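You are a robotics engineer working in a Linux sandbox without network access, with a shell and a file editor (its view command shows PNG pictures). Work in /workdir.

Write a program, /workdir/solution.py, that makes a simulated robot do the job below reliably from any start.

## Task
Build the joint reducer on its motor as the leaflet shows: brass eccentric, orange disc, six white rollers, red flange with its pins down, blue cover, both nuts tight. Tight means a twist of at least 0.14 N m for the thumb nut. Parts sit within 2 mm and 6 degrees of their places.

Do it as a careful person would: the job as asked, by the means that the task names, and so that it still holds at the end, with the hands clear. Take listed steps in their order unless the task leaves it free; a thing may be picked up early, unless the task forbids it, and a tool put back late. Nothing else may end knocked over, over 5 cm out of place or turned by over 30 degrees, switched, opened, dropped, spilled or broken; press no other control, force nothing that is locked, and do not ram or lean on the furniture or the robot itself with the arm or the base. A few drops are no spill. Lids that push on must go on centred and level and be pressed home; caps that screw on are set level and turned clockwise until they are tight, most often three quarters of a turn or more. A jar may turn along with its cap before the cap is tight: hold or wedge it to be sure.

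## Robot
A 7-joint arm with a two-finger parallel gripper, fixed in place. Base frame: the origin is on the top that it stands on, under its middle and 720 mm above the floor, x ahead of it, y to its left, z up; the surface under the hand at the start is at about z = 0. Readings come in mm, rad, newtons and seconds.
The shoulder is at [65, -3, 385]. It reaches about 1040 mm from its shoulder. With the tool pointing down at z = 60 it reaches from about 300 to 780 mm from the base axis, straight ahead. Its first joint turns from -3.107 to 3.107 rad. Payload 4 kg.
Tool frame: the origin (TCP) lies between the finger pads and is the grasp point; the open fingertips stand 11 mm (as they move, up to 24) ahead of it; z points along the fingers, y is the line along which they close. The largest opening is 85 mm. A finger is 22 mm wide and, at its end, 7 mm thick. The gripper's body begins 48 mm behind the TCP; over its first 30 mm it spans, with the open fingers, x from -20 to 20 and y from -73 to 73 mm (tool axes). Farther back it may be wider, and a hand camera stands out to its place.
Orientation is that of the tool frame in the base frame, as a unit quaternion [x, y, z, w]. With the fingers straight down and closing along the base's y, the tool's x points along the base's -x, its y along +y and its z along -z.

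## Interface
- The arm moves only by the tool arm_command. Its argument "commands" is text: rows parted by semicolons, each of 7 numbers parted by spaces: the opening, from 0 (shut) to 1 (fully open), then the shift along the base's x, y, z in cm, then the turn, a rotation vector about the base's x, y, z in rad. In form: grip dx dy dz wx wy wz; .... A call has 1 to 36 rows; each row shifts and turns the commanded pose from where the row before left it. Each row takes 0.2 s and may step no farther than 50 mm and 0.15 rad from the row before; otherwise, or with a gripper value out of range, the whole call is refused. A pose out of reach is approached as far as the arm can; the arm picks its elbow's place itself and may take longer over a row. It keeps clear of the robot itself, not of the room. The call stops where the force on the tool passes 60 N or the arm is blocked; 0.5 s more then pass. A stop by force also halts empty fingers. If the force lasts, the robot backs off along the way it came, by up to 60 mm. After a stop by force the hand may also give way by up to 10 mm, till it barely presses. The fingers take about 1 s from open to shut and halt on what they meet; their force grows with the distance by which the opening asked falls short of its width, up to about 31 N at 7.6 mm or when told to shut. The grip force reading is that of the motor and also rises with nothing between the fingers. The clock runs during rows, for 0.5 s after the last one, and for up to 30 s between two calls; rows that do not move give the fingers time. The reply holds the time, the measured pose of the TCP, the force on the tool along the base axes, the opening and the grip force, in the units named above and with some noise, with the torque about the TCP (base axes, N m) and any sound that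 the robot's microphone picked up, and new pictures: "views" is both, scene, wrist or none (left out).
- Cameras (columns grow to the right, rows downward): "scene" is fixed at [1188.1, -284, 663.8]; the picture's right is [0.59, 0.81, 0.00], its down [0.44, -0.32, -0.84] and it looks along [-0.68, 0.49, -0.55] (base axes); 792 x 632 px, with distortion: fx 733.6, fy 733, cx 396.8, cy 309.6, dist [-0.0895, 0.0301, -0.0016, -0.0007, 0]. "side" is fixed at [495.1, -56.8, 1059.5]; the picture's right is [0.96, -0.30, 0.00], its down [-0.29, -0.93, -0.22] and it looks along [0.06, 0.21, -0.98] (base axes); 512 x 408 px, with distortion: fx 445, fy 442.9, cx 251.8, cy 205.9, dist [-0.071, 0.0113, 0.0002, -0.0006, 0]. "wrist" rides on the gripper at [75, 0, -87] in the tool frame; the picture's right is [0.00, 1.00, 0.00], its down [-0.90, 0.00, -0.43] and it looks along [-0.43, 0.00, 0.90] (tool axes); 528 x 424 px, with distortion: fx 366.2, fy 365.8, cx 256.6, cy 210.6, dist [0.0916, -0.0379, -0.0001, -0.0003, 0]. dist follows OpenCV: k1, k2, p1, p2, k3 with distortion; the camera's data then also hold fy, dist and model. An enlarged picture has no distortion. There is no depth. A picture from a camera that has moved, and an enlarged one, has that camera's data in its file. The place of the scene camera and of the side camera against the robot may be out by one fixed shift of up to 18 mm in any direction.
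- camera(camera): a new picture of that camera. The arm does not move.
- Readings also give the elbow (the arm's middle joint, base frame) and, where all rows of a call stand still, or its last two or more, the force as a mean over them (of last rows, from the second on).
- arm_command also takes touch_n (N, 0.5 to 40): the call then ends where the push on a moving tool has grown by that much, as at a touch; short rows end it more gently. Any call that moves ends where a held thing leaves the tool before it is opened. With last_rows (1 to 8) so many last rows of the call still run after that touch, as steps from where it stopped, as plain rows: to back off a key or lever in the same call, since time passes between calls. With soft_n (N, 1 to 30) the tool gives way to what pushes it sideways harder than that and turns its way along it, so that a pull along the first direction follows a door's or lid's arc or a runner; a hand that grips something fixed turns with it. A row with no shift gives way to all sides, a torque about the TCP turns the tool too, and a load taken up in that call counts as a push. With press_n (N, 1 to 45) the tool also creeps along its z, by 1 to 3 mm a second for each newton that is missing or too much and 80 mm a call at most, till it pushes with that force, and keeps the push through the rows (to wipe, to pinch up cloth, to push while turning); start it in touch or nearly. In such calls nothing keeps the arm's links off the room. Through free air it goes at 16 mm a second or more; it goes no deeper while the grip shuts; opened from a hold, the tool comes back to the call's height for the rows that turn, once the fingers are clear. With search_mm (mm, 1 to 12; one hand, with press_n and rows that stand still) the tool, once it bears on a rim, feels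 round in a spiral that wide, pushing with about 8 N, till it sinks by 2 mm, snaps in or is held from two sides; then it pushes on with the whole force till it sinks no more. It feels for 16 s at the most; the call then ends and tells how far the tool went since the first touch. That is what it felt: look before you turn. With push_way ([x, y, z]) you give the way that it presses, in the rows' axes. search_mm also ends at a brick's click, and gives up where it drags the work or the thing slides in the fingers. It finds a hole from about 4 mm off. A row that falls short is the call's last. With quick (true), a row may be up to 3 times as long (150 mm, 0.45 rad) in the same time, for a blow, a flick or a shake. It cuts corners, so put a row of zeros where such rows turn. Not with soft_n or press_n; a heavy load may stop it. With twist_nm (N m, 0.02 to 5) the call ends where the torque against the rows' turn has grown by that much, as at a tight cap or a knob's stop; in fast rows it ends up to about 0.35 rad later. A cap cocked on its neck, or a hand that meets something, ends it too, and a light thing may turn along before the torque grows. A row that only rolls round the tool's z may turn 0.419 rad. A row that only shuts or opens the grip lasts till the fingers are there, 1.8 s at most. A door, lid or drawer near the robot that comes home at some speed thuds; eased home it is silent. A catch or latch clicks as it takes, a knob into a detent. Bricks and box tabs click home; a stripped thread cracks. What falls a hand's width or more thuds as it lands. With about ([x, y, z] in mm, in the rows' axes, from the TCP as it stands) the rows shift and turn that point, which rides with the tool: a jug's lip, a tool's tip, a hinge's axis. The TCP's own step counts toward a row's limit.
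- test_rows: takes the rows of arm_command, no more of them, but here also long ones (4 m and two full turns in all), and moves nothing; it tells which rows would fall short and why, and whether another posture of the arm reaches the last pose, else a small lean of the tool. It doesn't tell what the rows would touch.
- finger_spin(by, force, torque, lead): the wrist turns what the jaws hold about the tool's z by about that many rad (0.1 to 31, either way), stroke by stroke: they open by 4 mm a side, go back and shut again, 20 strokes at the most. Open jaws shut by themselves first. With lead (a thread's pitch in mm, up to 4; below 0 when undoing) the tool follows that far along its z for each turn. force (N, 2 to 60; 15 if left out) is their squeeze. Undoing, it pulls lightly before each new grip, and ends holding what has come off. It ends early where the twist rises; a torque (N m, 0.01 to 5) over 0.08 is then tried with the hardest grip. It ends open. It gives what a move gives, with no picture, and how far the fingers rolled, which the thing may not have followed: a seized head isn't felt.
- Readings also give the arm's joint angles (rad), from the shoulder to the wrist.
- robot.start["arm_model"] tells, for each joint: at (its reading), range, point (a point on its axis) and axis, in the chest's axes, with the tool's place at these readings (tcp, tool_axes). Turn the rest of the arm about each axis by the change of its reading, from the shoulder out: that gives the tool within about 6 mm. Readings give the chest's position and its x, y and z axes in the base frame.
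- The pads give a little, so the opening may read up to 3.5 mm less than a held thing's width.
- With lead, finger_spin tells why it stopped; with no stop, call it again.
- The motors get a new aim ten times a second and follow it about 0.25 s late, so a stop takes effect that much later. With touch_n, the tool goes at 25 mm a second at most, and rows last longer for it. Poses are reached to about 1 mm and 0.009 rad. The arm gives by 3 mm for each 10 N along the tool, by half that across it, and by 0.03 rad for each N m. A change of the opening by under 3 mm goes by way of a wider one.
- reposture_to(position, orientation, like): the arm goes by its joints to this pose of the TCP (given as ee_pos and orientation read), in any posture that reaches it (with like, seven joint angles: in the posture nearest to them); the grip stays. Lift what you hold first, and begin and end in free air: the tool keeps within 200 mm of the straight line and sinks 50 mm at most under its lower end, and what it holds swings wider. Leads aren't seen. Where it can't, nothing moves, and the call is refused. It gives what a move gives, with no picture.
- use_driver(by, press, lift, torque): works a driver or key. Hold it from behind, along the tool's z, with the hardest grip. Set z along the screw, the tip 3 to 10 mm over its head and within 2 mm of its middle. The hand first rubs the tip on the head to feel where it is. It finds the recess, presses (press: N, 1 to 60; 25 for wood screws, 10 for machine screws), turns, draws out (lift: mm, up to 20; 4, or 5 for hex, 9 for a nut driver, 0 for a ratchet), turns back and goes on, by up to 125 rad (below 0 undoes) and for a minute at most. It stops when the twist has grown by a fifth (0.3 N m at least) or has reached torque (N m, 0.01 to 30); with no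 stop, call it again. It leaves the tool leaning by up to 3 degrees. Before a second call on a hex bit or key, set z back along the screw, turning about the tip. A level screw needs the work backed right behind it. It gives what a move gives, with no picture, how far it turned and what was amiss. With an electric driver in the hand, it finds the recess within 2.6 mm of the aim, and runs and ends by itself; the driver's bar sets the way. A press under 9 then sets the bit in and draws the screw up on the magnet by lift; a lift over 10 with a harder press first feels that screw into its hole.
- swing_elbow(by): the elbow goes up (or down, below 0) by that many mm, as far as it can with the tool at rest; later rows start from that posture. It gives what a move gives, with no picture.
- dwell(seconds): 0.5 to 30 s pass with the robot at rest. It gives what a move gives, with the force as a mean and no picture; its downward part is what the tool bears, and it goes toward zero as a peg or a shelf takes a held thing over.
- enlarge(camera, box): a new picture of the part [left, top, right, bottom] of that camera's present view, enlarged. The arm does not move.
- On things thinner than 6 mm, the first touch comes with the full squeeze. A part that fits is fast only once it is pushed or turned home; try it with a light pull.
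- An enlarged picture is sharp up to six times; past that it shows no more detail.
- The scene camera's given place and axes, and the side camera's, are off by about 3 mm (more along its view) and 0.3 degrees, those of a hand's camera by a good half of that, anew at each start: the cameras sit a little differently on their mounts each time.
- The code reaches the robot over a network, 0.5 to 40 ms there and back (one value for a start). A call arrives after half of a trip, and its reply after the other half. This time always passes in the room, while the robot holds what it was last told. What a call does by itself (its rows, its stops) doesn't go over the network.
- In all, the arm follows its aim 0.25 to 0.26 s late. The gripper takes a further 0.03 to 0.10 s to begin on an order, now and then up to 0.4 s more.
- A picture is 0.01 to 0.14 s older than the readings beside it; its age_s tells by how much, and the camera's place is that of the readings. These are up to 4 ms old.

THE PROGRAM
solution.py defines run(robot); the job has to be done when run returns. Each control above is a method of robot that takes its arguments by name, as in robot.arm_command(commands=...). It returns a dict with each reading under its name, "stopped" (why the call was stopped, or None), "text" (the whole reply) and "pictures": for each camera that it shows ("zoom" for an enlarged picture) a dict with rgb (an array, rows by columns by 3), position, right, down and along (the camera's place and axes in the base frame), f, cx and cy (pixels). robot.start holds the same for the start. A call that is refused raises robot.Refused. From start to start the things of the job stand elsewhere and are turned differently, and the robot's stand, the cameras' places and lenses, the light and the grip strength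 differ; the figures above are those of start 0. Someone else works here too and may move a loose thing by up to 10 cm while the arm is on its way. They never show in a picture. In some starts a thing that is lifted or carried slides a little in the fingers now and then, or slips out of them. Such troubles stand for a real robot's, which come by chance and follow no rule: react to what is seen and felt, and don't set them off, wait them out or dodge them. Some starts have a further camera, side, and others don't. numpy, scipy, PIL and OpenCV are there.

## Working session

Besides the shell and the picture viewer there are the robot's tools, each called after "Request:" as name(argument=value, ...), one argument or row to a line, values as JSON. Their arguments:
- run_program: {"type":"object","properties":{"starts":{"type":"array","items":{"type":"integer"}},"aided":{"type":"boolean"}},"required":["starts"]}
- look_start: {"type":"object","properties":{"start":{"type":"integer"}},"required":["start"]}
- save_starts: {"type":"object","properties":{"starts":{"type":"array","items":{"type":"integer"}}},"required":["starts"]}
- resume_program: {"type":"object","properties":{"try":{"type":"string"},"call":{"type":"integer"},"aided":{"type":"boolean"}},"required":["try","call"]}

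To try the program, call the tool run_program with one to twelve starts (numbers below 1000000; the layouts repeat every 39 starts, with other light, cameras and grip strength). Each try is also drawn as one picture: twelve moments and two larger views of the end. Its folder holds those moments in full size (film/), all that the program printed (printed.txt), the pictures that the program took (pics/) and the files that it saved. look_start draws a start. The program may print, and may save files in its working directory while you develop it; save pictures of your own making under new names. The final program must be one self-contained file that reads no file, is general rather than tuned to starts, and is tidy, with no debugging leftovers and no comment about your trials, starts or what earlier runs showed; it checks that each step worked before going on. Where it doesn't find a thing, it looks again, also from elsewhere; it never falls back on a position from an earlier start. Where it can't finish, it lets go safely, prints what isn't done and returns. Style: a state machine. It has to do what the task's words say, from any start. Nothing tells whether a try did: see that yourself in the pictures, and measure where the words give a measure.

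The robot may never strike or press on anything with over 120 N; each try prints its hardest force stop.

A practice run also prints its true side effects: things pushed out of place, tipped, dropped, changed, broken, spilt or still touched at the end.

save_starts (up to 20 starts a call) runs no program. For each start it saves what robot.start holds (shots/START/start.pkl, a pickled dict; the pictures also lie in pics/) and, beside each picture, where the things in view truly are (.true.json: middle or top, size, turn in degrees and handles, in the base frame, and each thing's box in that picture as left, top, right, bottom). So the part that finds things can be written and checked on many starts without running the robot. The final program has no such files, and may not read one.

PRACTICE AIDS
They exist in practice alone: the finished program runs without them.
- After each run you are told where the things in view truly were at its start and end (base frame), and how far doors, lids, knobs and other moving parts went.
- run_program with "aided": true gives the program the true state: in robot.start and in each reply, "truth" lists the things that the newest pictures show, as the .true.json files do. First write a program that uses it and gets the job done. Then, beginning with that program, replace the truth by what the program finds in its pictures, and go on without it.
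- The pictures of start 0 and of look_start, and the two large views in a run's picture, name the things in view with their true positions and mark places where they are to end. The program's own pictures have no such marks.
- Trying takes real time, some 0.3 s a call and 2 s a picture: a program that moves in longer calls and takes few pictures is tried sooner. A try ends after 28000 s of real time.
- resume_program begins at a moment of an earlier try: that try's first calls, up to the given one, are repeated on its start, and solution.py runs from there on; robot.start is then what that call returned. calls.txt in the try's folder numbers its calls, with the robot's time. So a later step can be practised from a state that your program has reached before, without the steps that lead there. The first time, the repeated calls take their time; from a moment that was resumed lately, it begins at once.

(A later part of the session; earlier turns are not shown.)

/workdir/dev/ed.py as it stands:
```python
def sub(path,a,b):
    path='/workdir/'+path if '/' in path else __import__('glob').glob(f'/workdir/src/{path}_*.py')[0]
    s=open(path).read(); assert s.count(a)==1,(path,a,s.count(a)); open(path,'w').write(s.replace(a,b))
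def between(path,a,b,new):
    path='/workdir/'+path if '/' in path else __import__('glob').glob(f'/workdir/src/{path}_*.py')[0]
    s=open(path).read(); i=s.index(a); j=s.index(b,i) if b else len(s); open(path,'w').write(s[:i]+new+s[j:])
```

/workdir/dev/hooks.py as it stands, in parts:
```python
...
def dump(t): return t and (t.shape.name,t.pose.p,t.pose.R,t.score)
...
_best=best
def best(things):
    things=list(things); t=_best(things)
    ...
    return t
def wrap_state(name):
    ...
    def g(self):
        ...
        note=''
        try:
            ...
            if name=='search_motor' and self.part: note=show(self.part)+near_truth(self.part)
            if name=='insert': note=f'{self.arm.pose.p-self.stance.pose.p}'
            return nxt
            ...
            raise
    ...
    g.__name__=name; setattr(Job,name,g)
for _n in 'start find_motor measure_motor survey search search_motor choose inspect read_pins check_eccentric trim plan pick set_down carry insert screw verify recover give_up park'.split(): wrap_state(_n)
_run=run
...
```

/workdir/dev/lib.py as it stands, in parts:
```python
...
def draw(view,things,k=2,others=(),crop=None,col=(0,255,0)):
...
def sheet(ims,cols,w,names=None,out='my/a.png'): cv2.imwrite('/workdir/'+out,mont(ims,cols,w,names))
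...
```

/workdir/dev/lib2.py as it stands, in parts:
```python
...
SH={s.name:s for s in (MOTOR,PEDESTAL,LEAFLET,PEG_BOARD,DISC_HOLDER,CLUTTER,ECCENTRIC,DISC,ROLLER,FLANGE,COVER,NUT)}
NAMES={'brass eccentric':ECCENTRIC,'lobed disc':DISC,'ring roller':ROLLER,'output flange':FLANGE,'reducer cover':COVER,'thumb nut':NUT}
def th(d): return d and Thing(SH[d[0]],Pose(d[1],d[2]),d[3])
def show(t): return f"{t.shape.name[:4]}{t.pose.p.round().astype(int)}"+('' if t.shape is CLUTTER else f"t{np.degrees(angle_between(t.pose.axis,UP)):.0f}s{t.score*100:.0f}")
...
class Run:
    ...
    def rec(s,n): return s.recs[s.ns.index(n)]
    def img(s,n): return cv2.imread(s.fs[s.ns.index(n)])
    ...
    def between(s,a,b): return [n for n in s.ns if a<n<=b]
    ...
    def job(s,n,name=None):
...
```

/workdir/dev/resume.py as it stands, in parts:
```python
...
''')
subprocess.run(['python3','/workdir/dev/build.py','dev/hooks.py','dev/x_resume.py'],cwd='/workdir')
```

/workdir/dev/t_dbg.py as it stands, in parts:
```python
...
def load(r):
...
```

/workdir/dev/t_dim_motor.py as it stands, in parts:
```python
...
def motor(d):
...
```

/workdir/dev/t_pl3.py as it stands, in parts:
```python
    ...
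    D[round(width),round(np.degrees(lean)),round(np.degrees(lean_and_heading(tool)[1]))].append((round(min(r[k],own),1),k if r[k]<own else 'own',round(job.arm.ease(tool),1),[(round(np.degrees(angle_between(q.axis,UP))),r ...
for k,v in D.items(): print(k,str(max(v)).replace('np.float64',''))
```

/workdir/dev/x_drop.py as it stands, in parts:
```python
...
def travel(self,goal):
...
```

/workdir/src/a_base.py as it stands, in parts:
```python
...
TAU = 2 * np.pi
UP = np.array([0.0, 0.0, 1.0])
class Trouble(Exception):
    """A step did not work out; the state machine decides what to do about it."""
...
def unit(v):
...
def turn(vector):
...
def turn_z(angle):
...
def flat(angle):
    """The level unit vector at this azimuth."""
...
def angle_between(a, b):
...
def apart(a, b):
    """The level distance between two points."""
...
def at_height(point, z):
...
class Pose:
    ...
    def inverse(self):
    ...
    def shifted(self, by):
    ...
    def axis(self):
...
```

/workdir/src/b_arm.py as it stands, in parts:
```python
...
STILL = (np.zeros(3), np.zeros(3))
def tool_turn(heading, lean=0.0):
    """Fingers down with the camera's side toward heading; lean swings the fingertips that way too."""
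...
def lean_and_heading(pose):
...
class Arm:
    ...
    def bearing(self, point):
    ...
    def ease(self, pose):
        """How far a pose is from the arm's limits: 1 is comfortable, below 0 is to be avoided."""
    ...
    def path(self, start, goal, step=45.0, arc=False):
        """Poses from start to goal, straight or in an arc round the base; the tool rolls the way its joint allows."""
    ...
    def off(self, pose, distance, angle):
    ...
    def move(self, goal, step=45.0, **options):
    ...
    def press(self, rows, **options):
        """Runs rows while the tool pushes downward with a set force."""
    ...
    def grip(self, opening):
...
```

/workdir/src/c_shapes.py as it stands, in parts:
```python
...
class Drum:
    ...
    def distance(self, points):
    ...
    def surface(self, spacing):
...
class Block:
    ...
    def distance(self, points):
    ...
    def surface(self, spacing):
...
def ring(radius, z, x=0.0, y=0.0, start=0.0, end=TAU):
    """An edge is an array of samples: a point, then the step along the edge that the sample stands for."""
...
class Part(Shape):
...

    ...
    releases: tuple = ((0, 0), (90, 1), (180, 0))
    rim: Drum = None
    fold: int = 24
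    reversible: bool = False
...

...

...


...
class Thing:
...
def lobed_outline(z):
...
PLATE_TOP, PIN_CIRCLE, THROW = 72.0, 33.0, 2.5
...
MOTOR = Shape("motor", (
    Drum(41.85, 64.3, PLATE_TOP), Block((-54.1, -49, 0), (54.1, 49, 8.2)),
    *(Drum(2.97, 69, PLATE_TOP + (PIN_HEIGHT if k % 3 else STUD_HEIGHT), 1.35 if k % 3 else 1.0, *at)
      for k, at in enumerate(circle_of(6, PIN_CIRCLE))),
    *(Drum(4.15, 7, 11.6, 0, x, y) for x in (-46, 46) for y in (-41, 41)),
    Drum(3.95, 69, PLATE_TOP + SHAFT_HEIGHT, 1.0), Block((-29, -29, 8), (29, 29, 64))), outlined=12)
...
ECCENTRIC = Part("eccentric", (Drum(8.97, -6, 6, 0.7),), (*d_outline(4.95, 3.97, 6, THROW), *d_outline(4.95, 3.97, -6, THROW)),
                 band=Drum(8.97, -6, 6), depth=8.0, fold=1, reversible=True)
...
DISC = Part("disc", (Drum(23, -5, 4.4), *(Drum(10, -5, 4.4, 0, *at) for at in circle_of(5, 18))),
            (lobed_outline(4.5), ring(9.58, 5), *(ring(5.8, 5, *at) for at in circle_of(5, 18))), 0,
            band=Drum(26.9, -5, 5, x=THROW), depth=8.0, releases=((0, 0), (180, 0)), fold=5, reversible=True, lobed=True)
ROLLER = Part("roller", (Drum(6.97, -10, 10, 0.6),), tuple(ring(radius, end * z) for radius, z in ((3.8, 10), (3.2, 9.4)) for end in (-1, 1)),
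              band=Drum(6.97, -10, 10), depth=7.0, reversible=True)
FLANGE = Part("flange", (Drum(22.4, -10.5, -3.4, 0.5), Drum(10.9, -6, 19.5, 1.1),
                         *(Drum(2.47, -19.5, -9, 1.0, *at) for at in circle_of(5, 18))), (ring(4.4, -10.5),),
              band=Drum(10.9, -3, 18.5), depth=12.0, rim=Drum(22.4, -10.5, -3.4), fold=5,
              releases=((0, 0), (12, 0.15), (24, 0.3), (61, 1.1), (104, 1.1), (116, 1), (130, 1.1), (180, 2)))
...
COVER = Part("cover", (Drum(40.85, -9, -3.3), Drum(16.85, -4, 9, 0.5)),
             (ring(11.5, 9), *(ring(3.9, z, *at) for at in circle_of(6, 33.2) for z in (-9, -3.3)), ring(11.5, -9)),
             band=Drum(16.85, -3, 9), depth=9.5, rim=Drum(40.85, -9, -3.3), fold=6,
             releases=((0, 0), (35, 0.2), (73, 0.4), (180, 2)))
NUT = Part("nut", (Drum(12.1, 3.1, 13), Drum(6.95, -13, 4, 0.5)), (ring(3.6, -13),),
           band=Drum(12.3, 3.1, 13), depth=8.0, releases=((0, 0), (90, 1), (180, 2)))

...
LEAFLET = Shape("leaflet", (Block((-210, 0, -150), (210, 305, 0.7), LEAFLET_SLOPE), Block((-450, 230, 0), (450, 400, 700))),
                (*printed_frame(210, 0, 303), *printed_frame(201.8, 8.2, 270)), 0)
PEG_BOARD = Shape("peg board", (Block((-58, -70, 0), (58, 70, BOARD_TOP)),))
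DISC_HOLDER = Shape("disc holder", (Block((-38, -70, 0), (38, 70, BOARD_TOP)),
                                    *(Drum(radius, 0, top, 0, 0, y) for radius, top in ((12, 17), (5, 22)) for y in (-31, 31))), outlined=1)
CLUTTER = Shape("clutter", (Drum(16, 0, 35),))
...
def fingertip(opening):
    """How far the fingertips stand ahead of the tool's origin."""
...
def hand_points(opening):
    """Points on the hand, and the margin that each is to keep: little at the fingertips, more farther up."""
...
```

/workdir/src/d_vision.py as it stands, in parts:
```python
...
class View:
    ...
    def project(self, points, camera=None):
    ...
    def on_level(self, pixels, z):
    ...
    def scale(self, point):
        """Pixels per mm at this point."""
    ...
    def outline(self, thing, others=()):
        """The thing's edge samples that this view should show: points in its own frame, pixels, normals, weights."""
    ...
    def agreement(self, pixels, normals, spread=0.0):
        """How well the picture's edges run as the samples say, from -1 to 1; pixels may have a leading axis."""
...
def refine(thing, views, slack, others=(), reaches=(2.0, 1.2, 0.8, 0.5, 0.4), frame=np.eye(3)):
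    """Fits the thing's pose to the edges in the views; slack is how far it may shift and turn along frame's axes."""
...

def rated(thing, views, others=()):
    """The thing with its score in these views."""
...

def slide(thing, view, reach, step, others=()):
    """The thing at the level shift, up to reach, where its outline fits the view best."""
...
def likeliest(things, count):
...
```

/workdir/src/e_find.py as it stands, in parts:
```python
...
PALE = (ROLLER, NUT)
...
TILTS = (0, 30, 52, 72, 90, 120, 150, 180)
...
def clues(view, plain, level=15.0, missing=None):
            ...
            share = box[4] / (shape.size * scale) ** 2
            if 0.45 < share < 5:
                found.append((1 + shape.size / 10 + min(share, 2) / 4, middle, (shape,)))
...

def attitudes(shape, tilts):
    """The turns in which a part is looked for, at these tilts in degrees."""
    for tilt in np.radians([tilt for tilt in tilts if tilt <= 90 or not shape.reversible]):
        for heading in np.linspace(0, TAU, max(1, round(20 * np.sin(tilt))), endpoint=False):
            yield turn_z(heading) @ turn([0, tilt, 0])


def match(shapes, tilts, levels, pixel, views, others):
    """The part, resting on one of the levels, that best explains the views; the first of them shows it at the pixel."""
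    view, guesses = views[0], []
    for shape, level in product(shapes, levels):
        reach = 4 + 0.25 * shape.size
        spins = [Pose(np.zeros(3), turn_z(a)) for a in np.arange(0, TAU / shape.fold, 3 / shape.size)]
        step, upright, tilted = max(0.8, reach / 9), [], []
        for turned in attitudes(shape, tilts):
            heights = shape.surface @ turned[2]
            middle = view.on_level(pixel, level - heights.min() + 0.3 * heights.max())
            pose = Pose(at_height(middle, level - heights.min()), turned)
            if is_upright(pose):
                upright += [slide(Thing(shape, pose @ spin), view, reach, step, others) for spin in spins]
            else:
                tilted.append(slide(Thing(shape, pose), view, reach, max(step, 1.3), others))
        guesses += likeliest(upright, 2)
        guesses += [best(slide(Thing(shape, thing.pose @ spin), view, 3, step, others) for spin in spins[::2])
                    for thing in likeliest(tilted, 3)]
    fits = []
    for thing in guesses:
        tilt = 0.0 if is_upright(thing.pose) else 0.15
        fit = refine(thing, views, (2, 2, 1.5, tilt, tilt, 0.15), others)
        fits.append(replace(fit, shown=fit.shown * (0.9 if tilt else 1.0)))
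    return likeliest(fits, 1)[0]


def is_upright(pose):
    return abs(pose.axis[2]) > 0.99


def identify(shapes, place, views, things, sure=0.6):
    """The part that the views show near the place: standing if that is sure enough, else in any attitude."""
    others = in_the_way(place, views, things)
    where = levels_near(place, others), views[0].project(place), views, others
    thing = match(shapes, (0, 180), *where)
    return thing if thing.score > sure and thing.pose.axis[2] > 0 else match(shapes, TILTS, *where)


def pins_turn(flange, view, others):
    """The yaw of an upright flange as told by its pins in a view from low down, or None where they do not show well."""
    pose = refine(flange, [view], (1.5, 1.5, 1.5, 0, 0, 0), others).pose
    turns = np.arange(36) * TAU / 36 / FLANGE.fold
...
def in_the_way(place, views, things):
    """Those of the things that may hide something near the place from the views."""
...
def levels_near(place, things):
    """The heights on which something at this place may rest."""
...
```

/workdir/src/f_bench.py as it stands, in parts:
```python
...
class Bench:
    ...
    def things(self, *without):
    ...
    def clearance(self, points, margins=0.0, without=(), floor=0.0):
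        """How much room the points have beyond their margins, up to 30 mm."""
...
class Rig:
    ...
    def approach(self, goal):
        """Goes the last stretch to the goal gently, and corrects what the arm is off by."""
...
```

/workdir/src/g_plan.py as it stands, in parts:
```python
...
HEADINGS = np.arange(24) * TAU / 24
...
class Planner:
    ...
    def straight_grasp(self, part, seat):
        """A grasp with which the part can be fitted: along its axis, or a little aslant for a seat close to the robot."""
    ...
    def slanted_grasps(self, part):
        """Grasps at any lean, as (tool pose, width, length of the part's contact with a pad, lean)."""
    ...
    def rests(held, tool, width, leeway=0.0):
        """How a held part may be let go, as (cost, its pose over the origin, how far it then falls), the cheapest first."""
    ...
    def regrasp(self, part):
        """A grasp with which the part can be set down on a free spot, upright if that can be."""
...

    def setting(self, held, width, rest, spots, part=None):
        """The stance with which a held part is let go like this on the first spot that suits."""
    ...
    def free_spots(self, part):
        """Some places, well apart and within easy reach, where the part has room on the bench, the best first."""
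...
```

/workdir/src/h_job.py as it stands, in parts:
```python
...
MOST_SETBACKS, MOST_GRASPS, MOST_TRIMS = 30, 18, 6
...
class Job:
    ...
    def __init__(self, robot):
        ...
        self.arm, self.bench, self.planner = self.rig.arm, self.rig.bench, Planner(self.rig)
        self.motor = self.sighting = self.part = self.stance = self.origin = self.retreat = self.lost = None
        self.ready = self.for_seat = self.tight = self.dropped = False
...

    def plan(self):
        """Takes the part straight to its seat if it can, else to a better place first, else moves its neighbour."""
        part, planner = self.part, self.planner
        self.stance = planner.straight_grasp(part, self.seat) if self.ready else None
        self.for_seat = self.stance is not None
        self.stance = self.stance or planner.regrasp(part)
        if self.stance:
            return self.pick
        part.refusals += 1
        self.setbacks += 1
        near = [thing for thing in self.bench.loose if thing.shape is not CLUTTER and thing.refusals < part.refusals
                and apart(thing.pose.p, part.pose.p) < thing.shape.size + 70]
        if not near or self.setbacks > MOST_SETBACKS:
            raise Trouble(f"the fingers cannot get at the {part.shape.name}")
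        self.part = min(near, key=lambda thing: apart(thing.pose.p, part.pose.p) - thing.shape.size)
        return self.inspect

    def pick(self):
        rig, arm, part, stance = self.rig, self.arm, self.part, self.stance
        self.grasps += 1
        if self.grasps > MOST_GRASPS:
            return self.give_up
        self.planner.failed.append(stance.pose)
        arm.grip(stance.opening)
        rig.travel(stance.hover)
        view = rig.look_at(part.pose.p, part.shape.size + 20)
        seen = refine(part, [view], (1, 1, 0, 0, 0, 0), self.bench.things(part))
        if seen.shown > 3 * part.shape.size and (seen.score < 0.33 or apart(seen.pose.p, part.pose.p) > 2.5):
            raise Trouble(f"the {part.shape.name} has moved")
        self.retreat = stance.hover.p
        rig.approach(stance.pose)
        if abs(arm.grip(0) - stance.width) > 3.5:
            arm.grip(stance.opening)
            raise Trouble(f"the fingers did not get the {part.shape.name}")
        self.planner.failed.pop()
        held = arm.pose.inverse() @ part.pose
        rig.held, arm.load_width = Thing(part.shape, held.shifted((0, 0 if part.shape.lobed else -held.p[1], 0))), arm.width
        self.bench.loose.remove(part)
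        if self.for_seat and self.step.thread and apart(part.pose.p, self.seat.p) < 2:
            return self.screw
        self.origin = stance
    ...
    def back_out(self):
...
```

View /workdir/my/a.png

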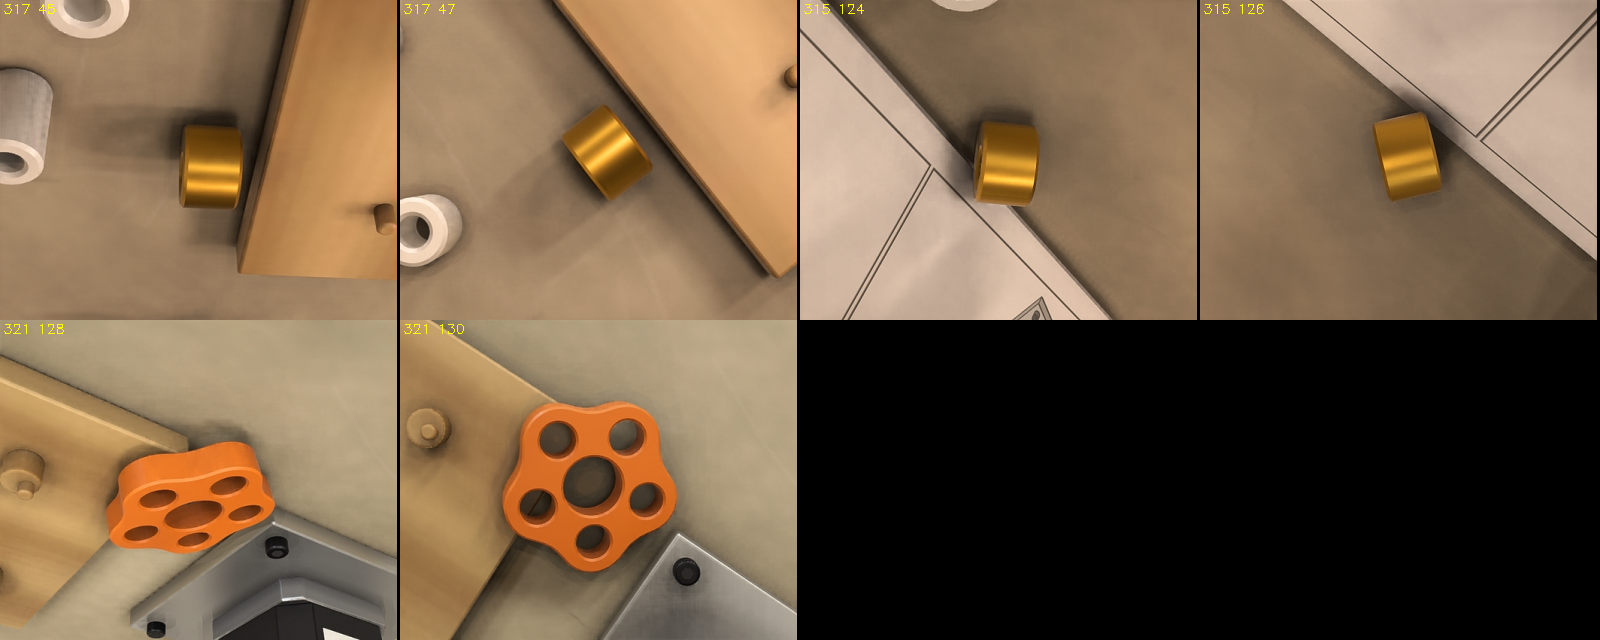

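```bash
cd /workdir/dev; export OMP_NUM_THREADS=1 OPENBLAS_NUM_THREADS=1; cat > mk_ident.py <<'E'
from lib2 import *
# collects inspections with truth: (run, n, views, shape, place, true centre, true tilt)
out=[]
for d in sorted(glob.glob('/workdir/runs/0[1-9][0-9]_*')):
    run=os.path.basename(d)
    if int(run[:3])<18: continue
    try: R=Run(run); assert len(R.fs)==len(R.ns)
    except Exception as e: continue
    seen=[]
    for a,b in zip(R.states,R.states[1:]):
        if a['state']!='inspect' or not a['part']: continue
        ns=[n for n in R.between(a['n'],b['n']) if 'dist' not in R.rec(n)['pic']][:2]
        if not ns: continue
        part=th(a['part']); T=[t for n in ns for t in R.rec(n)['truth'] if t['name'] in NAMES and apart(t['centre'],part.pose.p)<8+0.3*part.shape.size and NAMES[t['name']] in (PALE if part.shape in PALE else (part.shape,))]
        if not R.rec(ns[0])['truth'] and not any(r['truth'] for r in R.recs): continue
        t=T[0] if T else None
        if any(apart(part.pose.p,p)<4 for p in seen) and not (t and 3<t['tilt']<177 and sum(apart(part.pose.p,p)<4 for p in seen)<2): continue
        seen.append(part.pose.p)
        out.append(dict(run=run,n=a['n'],ns=ns[::-1],name=t and NAMES[t['name']].name,centre=t and np.array(t['centre']),tilt=t and t['tilt']))
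pickle.dump(out,open('/workdir/my/ident.pkl','wb'))
from collections import Counter
print(len(out),Counter((o['name'],o['tilt'] is not None and 3<o['tilt']<177) for o in out))
print(t)
E
python3 mk_ident.py
cat > t_ident.py <<'E'
from lib2 import *
from multiprocessing import Pool
D=pickle.load(open('/workdir/my/ident.pkl','rb')); mode=sys.argv[1]
odd=lambda o:o['tilt'] is not None and 3<o['tilt']<177
D={'odd':[o for o in D if odd(o)],'none':[o for o in D if o['tilt'] is None],'up':[o for o in D if o['tilt'] is not None and not odd(o)][::6]}[mode]
if sys.argv[2:]: D=[o for o in D if o['name'] in sys.argv[2:]]
def one(o):
    R=Run(o['run']); job=R.job(o['n'],'inspect'); part=job.part; views=[R[n] for n in o['ns']]; t0=time.process_time()
    s=identify(PALE if part.shape in PALE else (part.shape,),part.pose.p,views,job.bench.things(part),0.55); dt=time.process_time()-t0
    if o['tilt'] is None: return False,s.score,dt,f"{o['run'][:3]}_{o['run'][9:]} {o['n']} {show(part)} -> {show(s)} ev{s.evidence:.0f}"
    tilt=np.degrees(angle_between(s.pose.axis,UP)); tt=o['tilt']
    if s.shape.reversible: tilt,tt=min(tilt,180-tilt),min(tt,180-tt)
    ok=s.shape.name==o['name'] and np.linalg.norm(s.pose.p-o['centre'])<4.5 and abs(tilt-tt)<9
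    return ok,s.score,dt,f"{o['run'][:3]}_{o['run'][9:]} {o['n']} {o['name']} t{o['tilt']} -> {show(s)} err{(s.pose.p-o['centre']).round(1)}"
with Pool(2) as p: res=p.map(one,D,1)
for ok,sc,dt,txt in res:
    if (not ok or sc<0.48) and (mode!='none' or sc>0.38): print('ok ' if ok else 'BAD',txt)
print(sum(r[0] and r[1]>0.45 for r in res),'of',len(res),'mean time %.1f'%np.mean([r[2] for r in res]),'mean score %.3f'%np.mean([r[1] for r in res]))
E
time python3 t_ident.py odd
```

```text
774 Counter({('roller', False): 318, ('nut', False): 96, ('eccentric', False): 75, ('cover', False): 64, ('disc', False): 62, ('flange', False): 50, ('roller', True): 37, (None, False): 35, ('nut', True): 14, ('eccentric', True): 10, ('disc', True): 10, ('flange', True): 3})
{'name': 'lobed disc', 'centre': [604.0, 238.0, 11.0], 'size': [53.0, 54.0, 10.0], 'yaw': -87.0, 'tilt': 164, 'foot_top_z': [-2.0, 25.0]}
ok  018_198 429 nut t71 -> nut[274 304  11]t71s44 err[ 0.4 -0.4 -0.2]
ok  018_198 476 nut t90 -> nut[256 402  12]t92s31 err[0.8 2.4 0.4]
BAD 018_205 45 eccentric t90 -> ecce[712 186   7]t0s25 err[ 0.   3.2 -1.8]
BAD 020_244 47 eccentric t90 -> ecce[713 184  11]t50s22 err[0.6 1.  2.4]
BAD 020_259 70 eccentric t90 -> ecce[575  65  10]t30s24 err[-1.7  1.8  0.6]
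BAD 027_308 140 disc t12 -> disc[ 595 -290    5]t0s54 err[ 0.5 -2.9 -4.9]
BAD 027_308 149 disc t12 -> disc[ 595 -291    6]t0s54 err[ 0.5 -4.1 -4.5]
BAD 027_314 659 nut t71 -> roll[533 422  12]t33s34 err[0.1 4.4 0.9]
ok  027_314 687 nut t71 -> nut[377 371  10]t71s28 err[-1.5  3.7 -0.7]
BAD 027_315 122 eccentric t90 -> ecce[369 472  11]t31s33 err[2.  2.1 2.2]
BAD 027_317 43 eccentric t90 -> ecce[507 298  10]t64s29 err[-1.5 -1.1  1.3]
BAD 027_321 126 disc t166 -> disc[ 581 -284    5]t0s41 err[-0.   3.8 -6.8]
BAD 027_321 167 disc t166 -> disc[ 581 -285    6]t0s42 err[-0.4  3.1 -6.2]
BAD 027_334 166 disc t164 -> disc[606 241   4]t0s47 err[-0.2 -2.2 -6.6]
BAD 027_334 197 disc t164 -> disc[606 235   6]t0s51 err[ 1.7 -2.8 -4.9]
BAD 027_334 204 disc t164 -> disc[606 235   6]t0s50 err[ 1.7 -3.3 -5.3]
BAD 027_334 209 disc t164 -> disc[606 235   5]t0s49 err[ 1.9 -3.1 -5.5]
57 of 74 mean time 1.9 mean score 0.622
real	1m17.245s
user	2m28.183s
sys	0m2.252s
```

```bash
cd /workdir/dev; export OMP_NUM_THREADS=1 OPENBLAS_NUM_THREADS=1; cat > t_x.py <<'E'
from lib2 import *
D=pickle.load(open('/workdir/my/ident.pkl','rb')); ims=[]
for run,n,tilt in (('027_start317',43,90),('020_start259',70,90),('027_start314',659,71),('027_start314',687,71)):
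    o=[o for o in D if o['run']==run and o['n']==n][0]; R=Run(run); job=R.job(n,'inspect'); part=job.part; views=[R[k] for k in o['ns']]; sh=SH[o['name']]
    others=in_the_way(part.pose.p,views,job.bench.things(part))
    res=[]
    for h in np.arange(0,360,10):
        P=Pose(o['centre']*1.0,turn_z(np.radians(h))@turn([0,np.radians(tilt),0])); s=slide(Thing(sh,P),views[0],6,1.3,others); f=refine(s,views,(2,2,1.5,.15,.15,.15),others)
        res.append((h,s,f))
    res.sort(key=lambda r:-r[2].score)
    print(run,n,[(int(h),round(s.score,2),round(s.evidence),round(f.score,2),round(f.evidence)) for h,s,f in res[:4]],[show(t) for t in others],levels_near(part.pose.p,others))
    ims+=[draw(v,[res[0][2]],2,others,2.0) for v in views]
sheet(ims,4,380)
E
python3 t_x.py | sed 's/np.float64//g'
```

```text
027_start317 43 [(90, (0.57), 30, (0.66), 94), (260, (0.39), 13, (0.66), 94), (270, (0.57), 30, (0.66), 94), (80, (0.39), 13, (0.66), 94)] ['peg [521 217   0]t0s78', 'roll[518 339  10]t0s82', 'roll[559 324  11]t0s77'] [0.0]
020_start259 70 [(280, (0.14), -10, (0.65), 106), (70, (0.45), 18, (0.65), 106), (270, (0.28), 3, (0.65), 106), (250, (0.45), 18, (0.65), 106)] [] [0.0]
027_start314 659 [(280, (0.51), 40, (0.58), 99), (270, (0.46), 32, (0.58), 99), (260, (0.26), 1, (0.29), 14), (290, (0.31), 9, (0.29), 11)] ['leaf[562 446   0]t0s75'] [0.0]
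027_start314 687 [(200, (0.52), 41, (0.52), 92), (210, (0.25), 0, (0.42), 58), (190, (0.35), 15, (0.27), 7), (180, (0.2), -8, (0.23), -7)] ['moto[525 256   0]t0s100', 'peg [360 266   0]t0s84', 'roll[542 285  82]t0s100', 'roll[509 285  82]t0s100', 'flan[525 256  95]t0s100', 'cove[525 256 101]t0s100'] [0.0]
```

View /workdir/my/a.png

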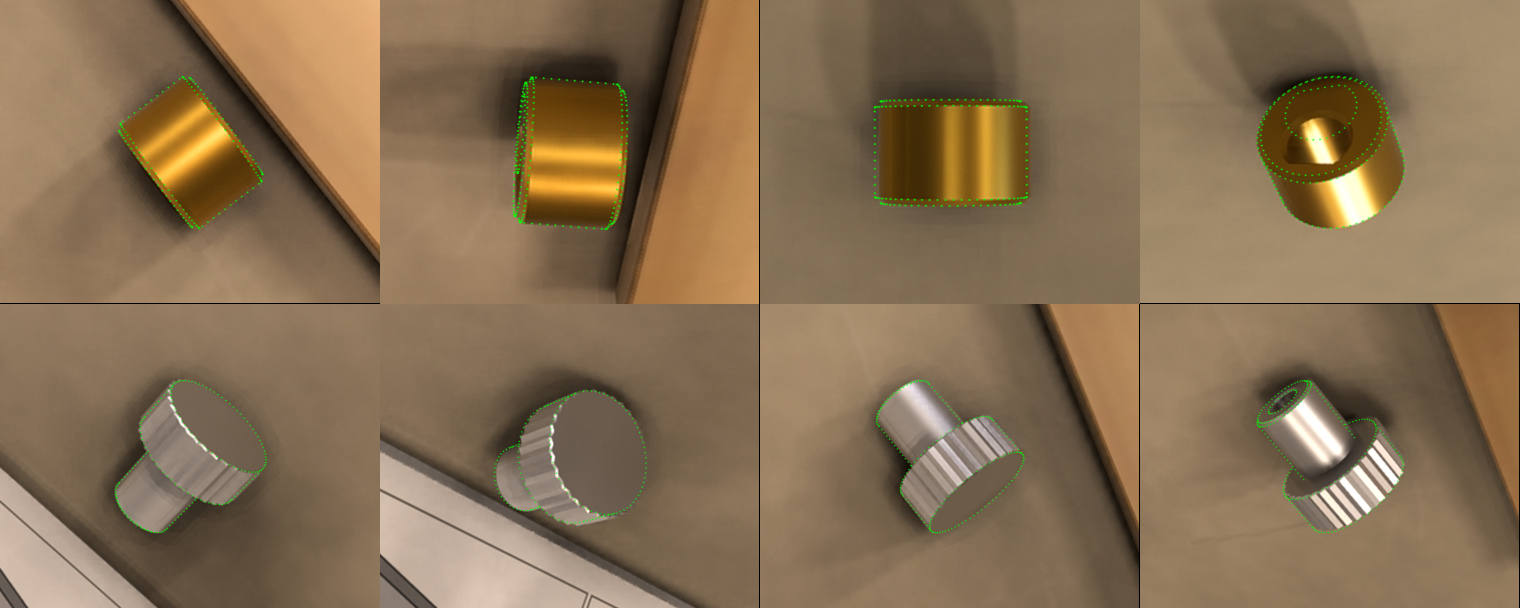

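```bash
cd /workdir/dev; export OMP_NUM_THREADS=1 OPENBLAS_NUM_THREADS=1; cp -r ../src ../my/src_bak_027; python3 - <<'E'
from ed import *
between('d','def rated(','def slide(','''def rated(thing, views, others=(), blur=0.0):
    """The thing with its score in these views; blur is how many mm it may be off."""
    total, length = 0.0, 8.0
    for view in views:
        _, pixels, normals, weights = view.outline(thing, others)
        if len(pixels):
            near = pixels + np.array([-0.7, 0, 0.7])[:, None, None] * normals
            total += view.agreement(near, normals, blur * view.scale(thing.pose.p)).max(axis=0) @ weights
            length += weights.sum()
    return Thing(thing.shape, thing.pose, total / length, length)


''')
between('e','def attitudes(','def is_upright(','''def attitudes(shape, tilts):
    """The turns in which a part is looked for, at these tilts in degrees, and most closely as it lies on its side."""
    for tilt in [tilt for tilt in tilts if tilt <= 90 or not shape.reversible]:
        count = 36 if tilt == shape.lying else max(1, round(20 * np.sin(np.radians(tilt))))
        yield from (turn_z(k * TAU / count) @ turn([0, np.radians(tilt), 0]) for k in range(count))


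def resting(shape, turned, level, view, pixel, share=0.0):
    """The part in this turn on this level, so that the view has its middle, or a point this share higher, at the pixel."""
    heights = shape.surface @ turned[2]
    middle = view.on_level(pixel, level - heights.min() + share * heights.max())
    return Thing(shape, Pose(at_height(middle, level - heights.min()), turned))


def polished(things, views, others):
    """The likeliest of these guesses once they are fitted; standing upright counts as more likely than not."""
    fits = []
    for thing in things:
        tilt = 0.0 if is_upright(thing.pose) else 0.15
        fit = refine(thing, views, (2, 2, 1.5, tilt, tilt, 0.15), others)
        fits.append(replace(fit, shown=fit.shown * (0.9 if tilt else 1.0)))
    return likeliest(fits, 1)[0]


def match(shapes, tilts, levels, pixel, views, others):
    """The part, resting on one of the levels, that best explains the views; the first of them shows it at the pixel."""
    view, guesses = views[0], []
    for shape, level in product(shapes, levels):
        reach = 4 + 0.25 * shape.size
        spins = [Pose(np.zeros(3), turn_z(a)) for a in np.arange(0, TAU / shape.fold, 3 / shape.size)]
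        step, upright, tilted = max(0.8, reach / 9), [], []
        for turned in attitudes(shape, tilts):
            thing = resting(shape, turned, level, view, pixel, 0.3)
            if is_upright(thing.pose):
                upright += [slide(Thing(shape, thing.pose @ spin), view, reach, step, others) for spin in spins]
            else:
                tilted.append(slide(thing, view, reach, max(step, 1.3), others))
        guesses += likeliest(upright, 2)
        guesses += [best(slide(Thing(shape, thing.pose @ spin), view, 3, step, others) for spin in spins[::2])
                    for thing in surest([rated(thing, views, others, 0.6) for thing in surest(tilted, 30)], 4)]
    return polished(guesses, views, others)


def rocked(part, levels, views, others):
    """The part as it is, or tipped by a little if that explains the views better."""
    pixel = views[0].project(part.pose.p)
    turns = [turn(tilt * flat(k * TAU / count)) @ part.pose.R for tilt, count in ((0.15, 8), (0.3, 12), (0.45, 16)) for k in range(count)]
    guesses = [slide(resting(part.shape, turned, level, views[0], pixel), views[0], 3, 1.0, others) for turned in turns for level in levels]
    return likeliest([part, polished(surest([rated(guess, views, others, 0.6) for guess in guesses], 3), views, others)], 1)[0]


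''')
between('e','def identify(','def pins_turn(','''def identify(shapes, place, views, things, sure=0.6):
    """The part that the views show near the place: standing if that is sure enough, else in any attitude."""
    others = in_the_way(place, views, things)
    levels, pixel = levels_near(place, others), views[0].project(place)
    thing = match(shapes, (0, 180), levels, pixel, views, others)
    if thing.score < sure or thing.pose.axis[2] < 0:
        thing = match(shapes, sorted({*TILTS, *(shape.lying for shape in shapes)}), levels, pixel, views, others)
    return rocked(thing, levels, views, others) if thing.score < (0.7 if thing.shape.size > 20 else 0.5) else thing


''')
sub('d','def best(things):','''def surest(things, count):
    return sorted(things, key=lambda thing: -thing.score)[:count]


def best(things):''')
sub('c','    rim: Drum = None\n','    lying: int = 90\n    rim: Drum = None\n')
sub('c','depth=12.0, rim=','depth=12.0, lying=116, rim=')
sub('c','depth=8.0, releases=((0, 0), (90, 1), (180, 2)))','depth=8.0, lying=72, releases=((0, 0), (90, 1), (180, 2)))')
E
time python3 t_ident.py odd
```

```text
ok  018_198 476 nut t90 -> nut[256 402  12]t91s32 err[0.8 2.3 0.1]
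73 of 74 mean time 3.8 mean score 0.696
real	2m37.344s
user	4m53.064s
sys	0m3.487s
```

```bash
cd /workdir/dev; export OMP_NUM_THREADS=1 OPENBLAS_NUM_THREADS=1; time python3 t_ident.py up; python3 t_ident.py none; python3 - <<'E'
from lib2 import *
R=Run('018_start198'); o=[o for o in pickle.load(open('/workdir/my/ident.pkl','rb')) if o['run']=='018_start198' and o['n']==476][0]
ims=[R.img(n) for n in o['ns']]; R=Run('027_start321'); ims+=[R.img(136),R.img(138)]
sheet(ims,4,380)
E
```

```text
111 of 111 mean time 0.8 mean score 0.721
BAD 018_219 324 roll[136 178  13]t59s63 -> roll[132 167   9]t72s39 ev28
BAD 018_219 356 roll[117 214  15]t57s60 -> roll[114 206  13]t44s45 ev46
BAD 020_241 337 roll[625 360  10]t0s100 -> roll[625 359  10]t0s70 ev118
BAD 020_259 327 roll[184 309  10]t65s58 -> roll[183 308   7]t87s39 ev33
BAD 022_264 466 roll[455 345  10]t180s100 -> roll[457 344  10]t0s72 ev121
BAD 024_284 410 roll[-23 512  10]t0s100 -> roll[-23 512  10]t0s70 ev117
BAD 024_286 315 roll[609 144  10]t0s100 -> roll[609 144  10]t0s65 ev105
BAD 024_286 353 flan[748 411  18]t0s83 -> flan[748 410  21]t0s79 ev229
BAD 024_286 374 flan[432 377  20]t1s100 -> flan[431 377  19]t0s81 ev482
BAD 024_286 399 cove[560 388   9]t0s83 -> cove[559 388   9]t0s81 ev645
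BAD 026_292 353 flan[453 366  20]t0s84 -> flan[453 366  20]t0s80 ev471
BAD 026_292 380 cove[787 497   9]t0s84 -> cove[786 497  10]t0s84 ev349
BAD 026_292 400 cove[600 392  10]t0s100 -> cove[601 392   9]t0s84 ev679
BAD 027_321 134 disc[  -1 -150   28]t91s87 -> disc[ -12 -137   19]t35s41 ev77
BAD 027_321 211 disc[   5 -246   28]t91s86 -> disc[   3 -240   27]t77s45 ev18
BAD 027_321 257 disc[  -8 -181   27]t89s91 -> disc[   0 -185   25]t51s65 ev107
BAD 027_321 266 disc[   0 -185   25]t51s65 -> disc[ -11 -180   26]t48s66 ev105
BAD 027_321 276 disc[ -11 -179   26]t46s59 -> disc[ -23 -171   27]t47s67 ev96
0 of 35 mean time 3.5 mean score 0.457
real	0m59.487s
user	1m47.416s
sys	0m3.693s
```

View /workdir/my/a.png

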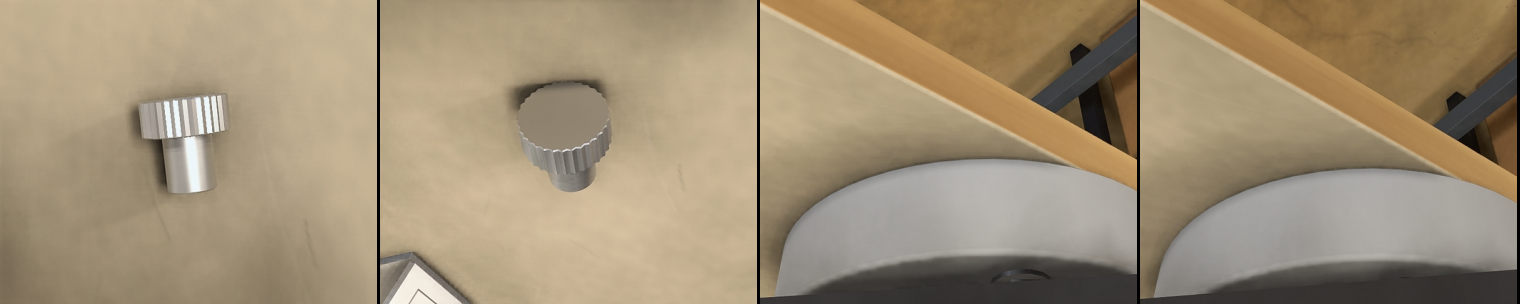

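```bash
cd /workdir/dev; export OMP_NUM_THREADS=1 OPENBLAS_NUM_THREADS=1; cat > t_rand.py <<'E'
from lib2 import *
from multiprocessing import Pool
RUNS=[os.path.basename(f) for f in sorted(glob.glob('/workdir/runs/026_*')+glob.glob('/workdir/runs/024_*'))]
KINDS=[(ROLLER,90,4),(ROLLER,90,4),(ROLLER,0,4),(ECCENTRIC,90,0),(NUT,72,10),(NUT,180,10),(DISC,0,1),(FLANGE,116,8),(COVER,0,9)]
def case(seed):
    rng=np.random.default_rng(seed); R=Run(RUNS[seed%len(RUNS)]); shape,tilt,done=KINDS[seed%len(KINDS)]
    st=[s for s in R.states if s['done']==done and s['state']=='choose'][0]; job=R.job(st['n'],'choose'); job.done=done; b=job.bench
    kind=rng.choice(['motor','motor','onbase','board','leaflet']); 
    if kind=='onbase' and shape.size>20: kind='motor'
    turned=turn_z(rng.uniform(0,TAU))@turn([0,np.radians(tilt),0]); z=-(shape.surface@turned[2]).min()+0.05
    for _ in range(200000):
        p=job.motor.pose.p+np.array([*rng.uniform(-330,330,2),z]) if kind!='onbase' else job.motor.pose@np.array([rng.uniform(-50,50),rng.uniform(-45,45),z+8.2])
        part=Thing(shape,Pose(p,turned)); pts=part.pose@shape.surface[::3]
        T=[t for t in b.fixtures if t.shape in {'motor':(MOTOR,),'onbase':(MOTOR,),'board':(PEG_BOARD,DISC_HOLDER),'leaflet':(LEAFLET,)}[kind]]
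        d=min(t.distance(pts,20.).min() for t in T)
        if 0<=d<6 and min(t.distance(pts,5.).min() for t in b.things())>=0 and (kind!='leaflet' or any((t.pose.inverse()@p)[1]<0 and abs((t.pose.inverse()@p)[0])<200 for t in T)): break
    b.loose.append(part); job.part=part
    return job,part,kind,tilt
def one(seed):
    job,part,kind,tilt=case(seed); t0=time.process_time()
    s=job.planner.straight_grasp(part,job.seat) or job.planner.regrasp(part)
    return seed,part.shape.name,tilt,str(kind),bool(s),time.process_time()-t0
if __name__=='__main__':
    with Pool(2) as p: res=p.map(one,range(int(sys.argv[1])),1)
    from collections import defaultdict
    S=defaultdict(list)
    for s,n,t,k,ok,dt in res: S[n,t].append((k,ok))
    for key,v in S.items(): print(key,{k:f'{sum(o for kk,o in v if kk==k)}/{sum(kk==k for kk,o in v)}' for k in('motor','onbase','board','leaflet')})
    print('failed',[r[0] for r in res if not r[4]],'time',np.mean([r[5] for r in res]))
E
time python3 t_rand.py 162
```

```text
Still running in the background as job /tmp/bash_jobs.1000/4759ec8d492a (pid 9194).
```

```bash
cd /workdir; for f in runs/0{18,19,20,21,22,23,24,26}_*/log.txt; do grep -E '^[0-9]+-' $f | awk -v f=$f '{ if (prev=="plan" && $3=="inspect") print f,$1,$2; prev=$3 }'; done
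```

```text
(no output)
```

```bash
tail -12 /tmp/bash_jobs.1000/4759ec8d492a/stderr
```

```text
    with Pool(2) as p: res=p.map(one,range(int(sys.argv[1])),1)
                           ~~~~~^^^^^^^^^^^^^^^^^^^^^^^^^^^^^^^
    return self._map_async(func, iterable, mapstar, chunksize).get()
           ~~~~~~~~~~~~~~~~~~~~~~~~~~~~~~~~~~~~~~~~~~~~~~~~~~~~~~~^^
    raise self._value
IndexError: list index out of range

real	15m8.073s
user	28m44.260s
sys	0m1.261s
```

```bash
cd /workdir/dev; export OMP_NUM_THREADS=1 OPENBLAS_NUM_THREADS=1; python3 - <<'E'
from ed import *
sub('g','''    def setting(self, held, width''','''    def dragging(self, part):
        """How the shut fingers can bear on top of a part and draw it to where it has more room, as (stance, shift), or None."""
        rig, shifts = self.rig, []
        body, column = part.pose @ part.shape.surface[::3], at_height(part.pose.p, 0) + np.outer((5, 40, 80), UP)
        rolls = part.shape.size < 20 and abs(part.pose.axis[2]) < 0.5
        for shift in (length * flat(heading) for heading, length in product(HEADINGS, (14, 28, 45))):
            gaps = [rig.bench.clearance(body + t * shift, without=[part], floor=-50) for t in np.linspace(0, 1, 6)]
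            room = min(thing.distance(column + shift, 150.0).min() for thing in rig.bench.things(part))
            if min(gaps) > min(gaps[0], 2) - 1 and not (rolls and np.linalg.norm(np.cross(shift, part.pose.axis)) > 15):
                shifts.append((room + gaps[-1], shift))
        for lean in (0.0, 0.3, -0.3, 0.55, -0.55, 0.8, 1.0):
            stances = []
            for heading in HEADINGS[::2]:
                pose = Pose(at_height(part.pose.p, body[:, 2].max() + 4), tool_turn(heading, lean))
                pose = pose @ Pose(np.array([9.0 * np.sign(lean), 0, -fingertip(0)]))
                while part.distance(pose @ hand_points(0)[0], 9.0).min() > 3.5 and (pose @ (UP * fingertip(0)))[2] > part.pose.p[2]:
                    pose = pose.shifted(-UP)
                stances.append(self.stance(pose, 0.0, part, True))
            for (_, shift), stance in product(sorted(shifts, key=lambda option: -option[0])[:6], filter(None, stances)):
                poses = [stance.pose.shifted(t * shift - 5 * UP) for t in np.linspace(0, 1, 6)]
                if all(self.arm.ease(pose) > 0.05 and rig.room(pose, 0, without=[part]) > 1 for pose in poses):
                    return stance, shift
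        return None

    def setting(self, held, width''')
between('h','    def plan(self):','    def pick(self):','''    def plan(self):
        """Takes the part straight to its seat if it can, else to a better place first, else makes room round it."""
        part, planner = self.part, self.planner
        self.stance = planner.straight_grasp(part, self.seat) if self.ready else None
        self.for_seat = self.stance is not None
        self.stance = self.stance or planner.regrasp(part)
        return self.pick if self.stance else self.make_room

    def make_room(self):
        """Drags a part that the fingers cannot get round into the open, or else moves its neighbour."""
        part = self.part
        part.refusals += 1
        self.setbacks += 1
        near = [thing for thing in self.bench.loose if thing.shape is not CLUTTER and thing.refusals < part.refusals
                and apart(thing.pose.p, part.pose.p) < thing.shape.size + 70]
        if self.setbacks <= MOST_SETBACKS:
            if part.pose.p[2] < PLATE_TOP and not (near and self.setbacks % 3 == 0):
                self.stance, self.shift = self.planner.dragging(part) or (None, None)
                if self.stance:
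                    return self.drag
            if near:
                self.part = min(near, key=lambda thing: apart(thing.pose.p, part.pose.p) - thing.shape.size)
                return self.inspect
        raise Trouble(f"the fingers cannot get at the {part.shape.name}")

    def drag(self):
        """Bears on the part with the shut fingers and draws it along."""
        arm, stance, part = self.arm, self.stance, self.part
        self.planner.failed.append(stance.pose)
        arm.grip(0)
        self.rig.travel(stance.hover)
        self.retreat = stance.hover.p
        self.rig.approach(stance.pose)
        self.bench.loose.remove(part)
        self.lost, start = replace(part, pose=part.pose.shifted(self.shift)), arm.pose.p
        arm.press([STILL] * 8, press_n=6)
        arm.move(arm.aim.shifted(self.shift), 4.0, touch_n=15)
        self.retreat = self.retreat + at_height(arm.pose.p - start, 0)
        self.back_out()
        return self.search

''')
sub('h','self.origin = self.retreat = self.lost = None','self.shift = self.origin = self.retreat = self.lost = None')
sub('c','(lobed_outline(4.5), ring(9.58, 5),','(lobed_outline(4.5), lobed_outline(-4.5), ring(9.58, 5),')
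sub('e','if 0.45 < share < 5:','if 0.45 < share < 5 and np.hypot(*box[2:4]) < 4 * shape.size * scale:')
sub('dev/hooks.py','trim plan pick','trim plan make_room drag pick')
sub('dev/hooks.py',"            if name=='insert':","            if name=='make_room': note=f'{nxt.__name__} {show(self.part)} {self.shift}'+(f' lean{np.degrees(np.linalg.norm(lean_and_heading(self.stance.pose)[0])):.0f}' if self.stance else '')\n            if name=='insert':")
sub('dev/t_rand.py',"glob.glob('/workdir/runs/024_*'))]","glob.glob('/workdir/runs/024_*')) if f[-3:] not in('284','285')]")
between('dev/t_rand.py','def one(','if __name__','''def one(seed):
    job,part,kind,tilt=case(seed); t0=time.process_time(); txt=''
    for k in range(4):
        s=job.planner.straight_grasp(part,job.seat) or job.planner.regrasp(part)
        if s: break
        d=job.planner.dragging(part)
        if not d: txt+=' nodrag'; break
        txt+=f' drag{np.linalg.norm(d[1]):.0f}@{np.degrees(np.linalg.norm(lean_and_heading(d[0].pose)[0])):.0f}'
        sh=d[1]; ax=unit(at_height(part.pose.axis,0))
        if part.shape.size<20 and tilt in(90,72): sh=(sh+ax*(sh@ax))/2
        part.pose=part.pose.shifted(sh)
    if txt: print(seed,part.shape.name,tilt,kind,txt,'OK' if s else 'FAIL',(job.motor.pose.inverse()@part.pose.p).round(),'r%.0f'%apart(part.pose.p,job.arm.shoulder),f'{time.process_time()-t0:.0f}s',flush=True)
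    return seed,part.shape.name,tilt,str(kind),not txt,time.process_time()-t0
''')
E
timeout 570 python3 t_rand.py 63
```

```text
0 roller 90 leaflet  drag45@32 OK [-254. -162.    7.] r807 3s
9 roller 90 onbase  nodrag FAIL [22. 37. 15.] r494 16s
13 nut 72 leaflet  drag14@0 OK [ -83. -174.   11.] r667 8s
19 roller 90 onbase  nodrag FAIL [-23. -40.  15.] r571 13s
14 nut 180 motor  drag28@0 OK [ 81. -29.  13.] r450 63s
24 disc 0 motor  drag14@57 nodrag FAIL [-72.  89.   5.] r230 6s
31 nut 72 onbase  nodrag FAIL [ 18. -41.  19.] r537 6s
37 roller 90 motor  drag28@0 OK [-82.  16.   7.] r597 11s
40 nut 72 onbase  nodrag FAIL [-39. -35.  19.] r576 16s
45 roller 90 leaflet  drag14@17 OK [-131. -208.    7.] r755 8s
46 roller 90 onbase  nodrag FAIL [38. -0. 15.] r497 8s
48 eccentric 90 motor  drag28@0 OK [ 18. -80.   9.] r599 9s
49 nut 72 motor  drag45@0 drag14@0 drag14@0 drag14@0 FAIL [ 71. 112.  11.] r356 14s
```

```bash
cd /workdir/dev; export OMP_NUM_THREADS=1 OPENBLAS_NUM_THREADS=1; cat > t_x.py <<'E'
from t_rand import *
def dbg(job,part):
    P=job.planner; print(show(part),'axis',part.pose.axis,'r',apart(part.pose.p,job.arm.shoulder),'bearing',np.degrees(job.arm.bearing(part.pose.p)),[show(t) for t in job.bench.things(part) if t.distance(part.pose.p[None],200.)[0]<70])
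    G=list(P.slanted_grasps(part)); print('grasps',len(G),'spots',len(P.free_spots(part)))
    from collections import Counter
    C=Counter()
    for tool,width,touch,lean in G:
        held=Thing(part.shape,tool.inverse()@part.pose)
        a=held.distance(hand_points(round(width+3))[0],5.0).min()>0.7; s=a and P.stance(tool,width,part); r=[x for x in P.rests(held,tool,width)[:2] if x[2]<4]
        C[round(width),round(np.degrees(lean)),bool(a),bool(s),len(r)]+=1
    print(sorted(C.items()))
    d=P.dragging(part); print('drag',d and d[1])
job,part,*_=case(49); dbg(job,part)
part.pose=part.pose.shifted(np.array([30,30,0])); 
job=Run('027_start314').job(687,'plan'); dbg(job,job.part)
E
python3 t_x.py | sed 's/np.float64//g; s/True/T/g; s/False/F/g'
```

```text
nut[442 139  11]t72s100 axis [-0.79 -0.53  0.31] r 406.30812918890996 bearing 20.02256507591649 ['moto[474 204   0]t0s100', 'roll[458 176  82]t0s100']
grasps 556 spots 12
[((25, 0, T, F, 0), 7), ((25, 0, T, F, 1), 35), ((25, 15, T, F, 1), 42), ((25, 28, T, F, 0), 5), ((25, 28, T, F, 1), 37), ((25, 35, T, F, 0), 7), ((25, 35, T, F, 1), 35), ((26, 0, F, F, 0), 20), ((26, 0, F, F, 1), 40), ((26, 15, F, F, 0), 100), ((26, 15, F, F, 1), 64), ((26, 28, F, F, 0), 62), ((26, 28, F, F, 1), 20), ((26, 35, F, F, 0), 64), ((26, 35, F, F, 1), 18)]
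drag [-38.97 -22.5    0.  ]
nut[458 272  11]t72s65 axis [-0.08 -0.95  0.31] r 482.6174771610642 bearing 34.37416852128968 ['moto[525 256   0]t0s100', 'peg [360 266   0]t0s84', 'roll[492 256  82]t0s100']
grasps 573 spots 16
[((25, 0, T, F, 0), 14), ((25, 0, T, F, 1), 70), ((25, 15, T, F, 0), 14), ((25, 15, T, F, 1), 129), ((25, 15, T, F, 2), 33), ((25, 28, T, F, 0), 5), ((25, 28, T, F, 1), 37), ((25, 35, T, F, 0), 7), ((25, 35, T, F, 1), 35), ((25, 55, T, F, 0), 13), ((25, 55, T, F, 1), 33), ((26, 0, F, F, 0), 20), ((26, 0, F, F, 1), 40), ((26, 15, F, F, 0), 26), ((26, 15, F, F, 1), 15), ((26, 28, F, F, 0), 31), ((26, 28, F, F, 1), 10), ((26, 35, F, F, 0), 32), ((26, 35, F, F, 1), 9)]
drag [-13.52   3.62   0.  ]
```

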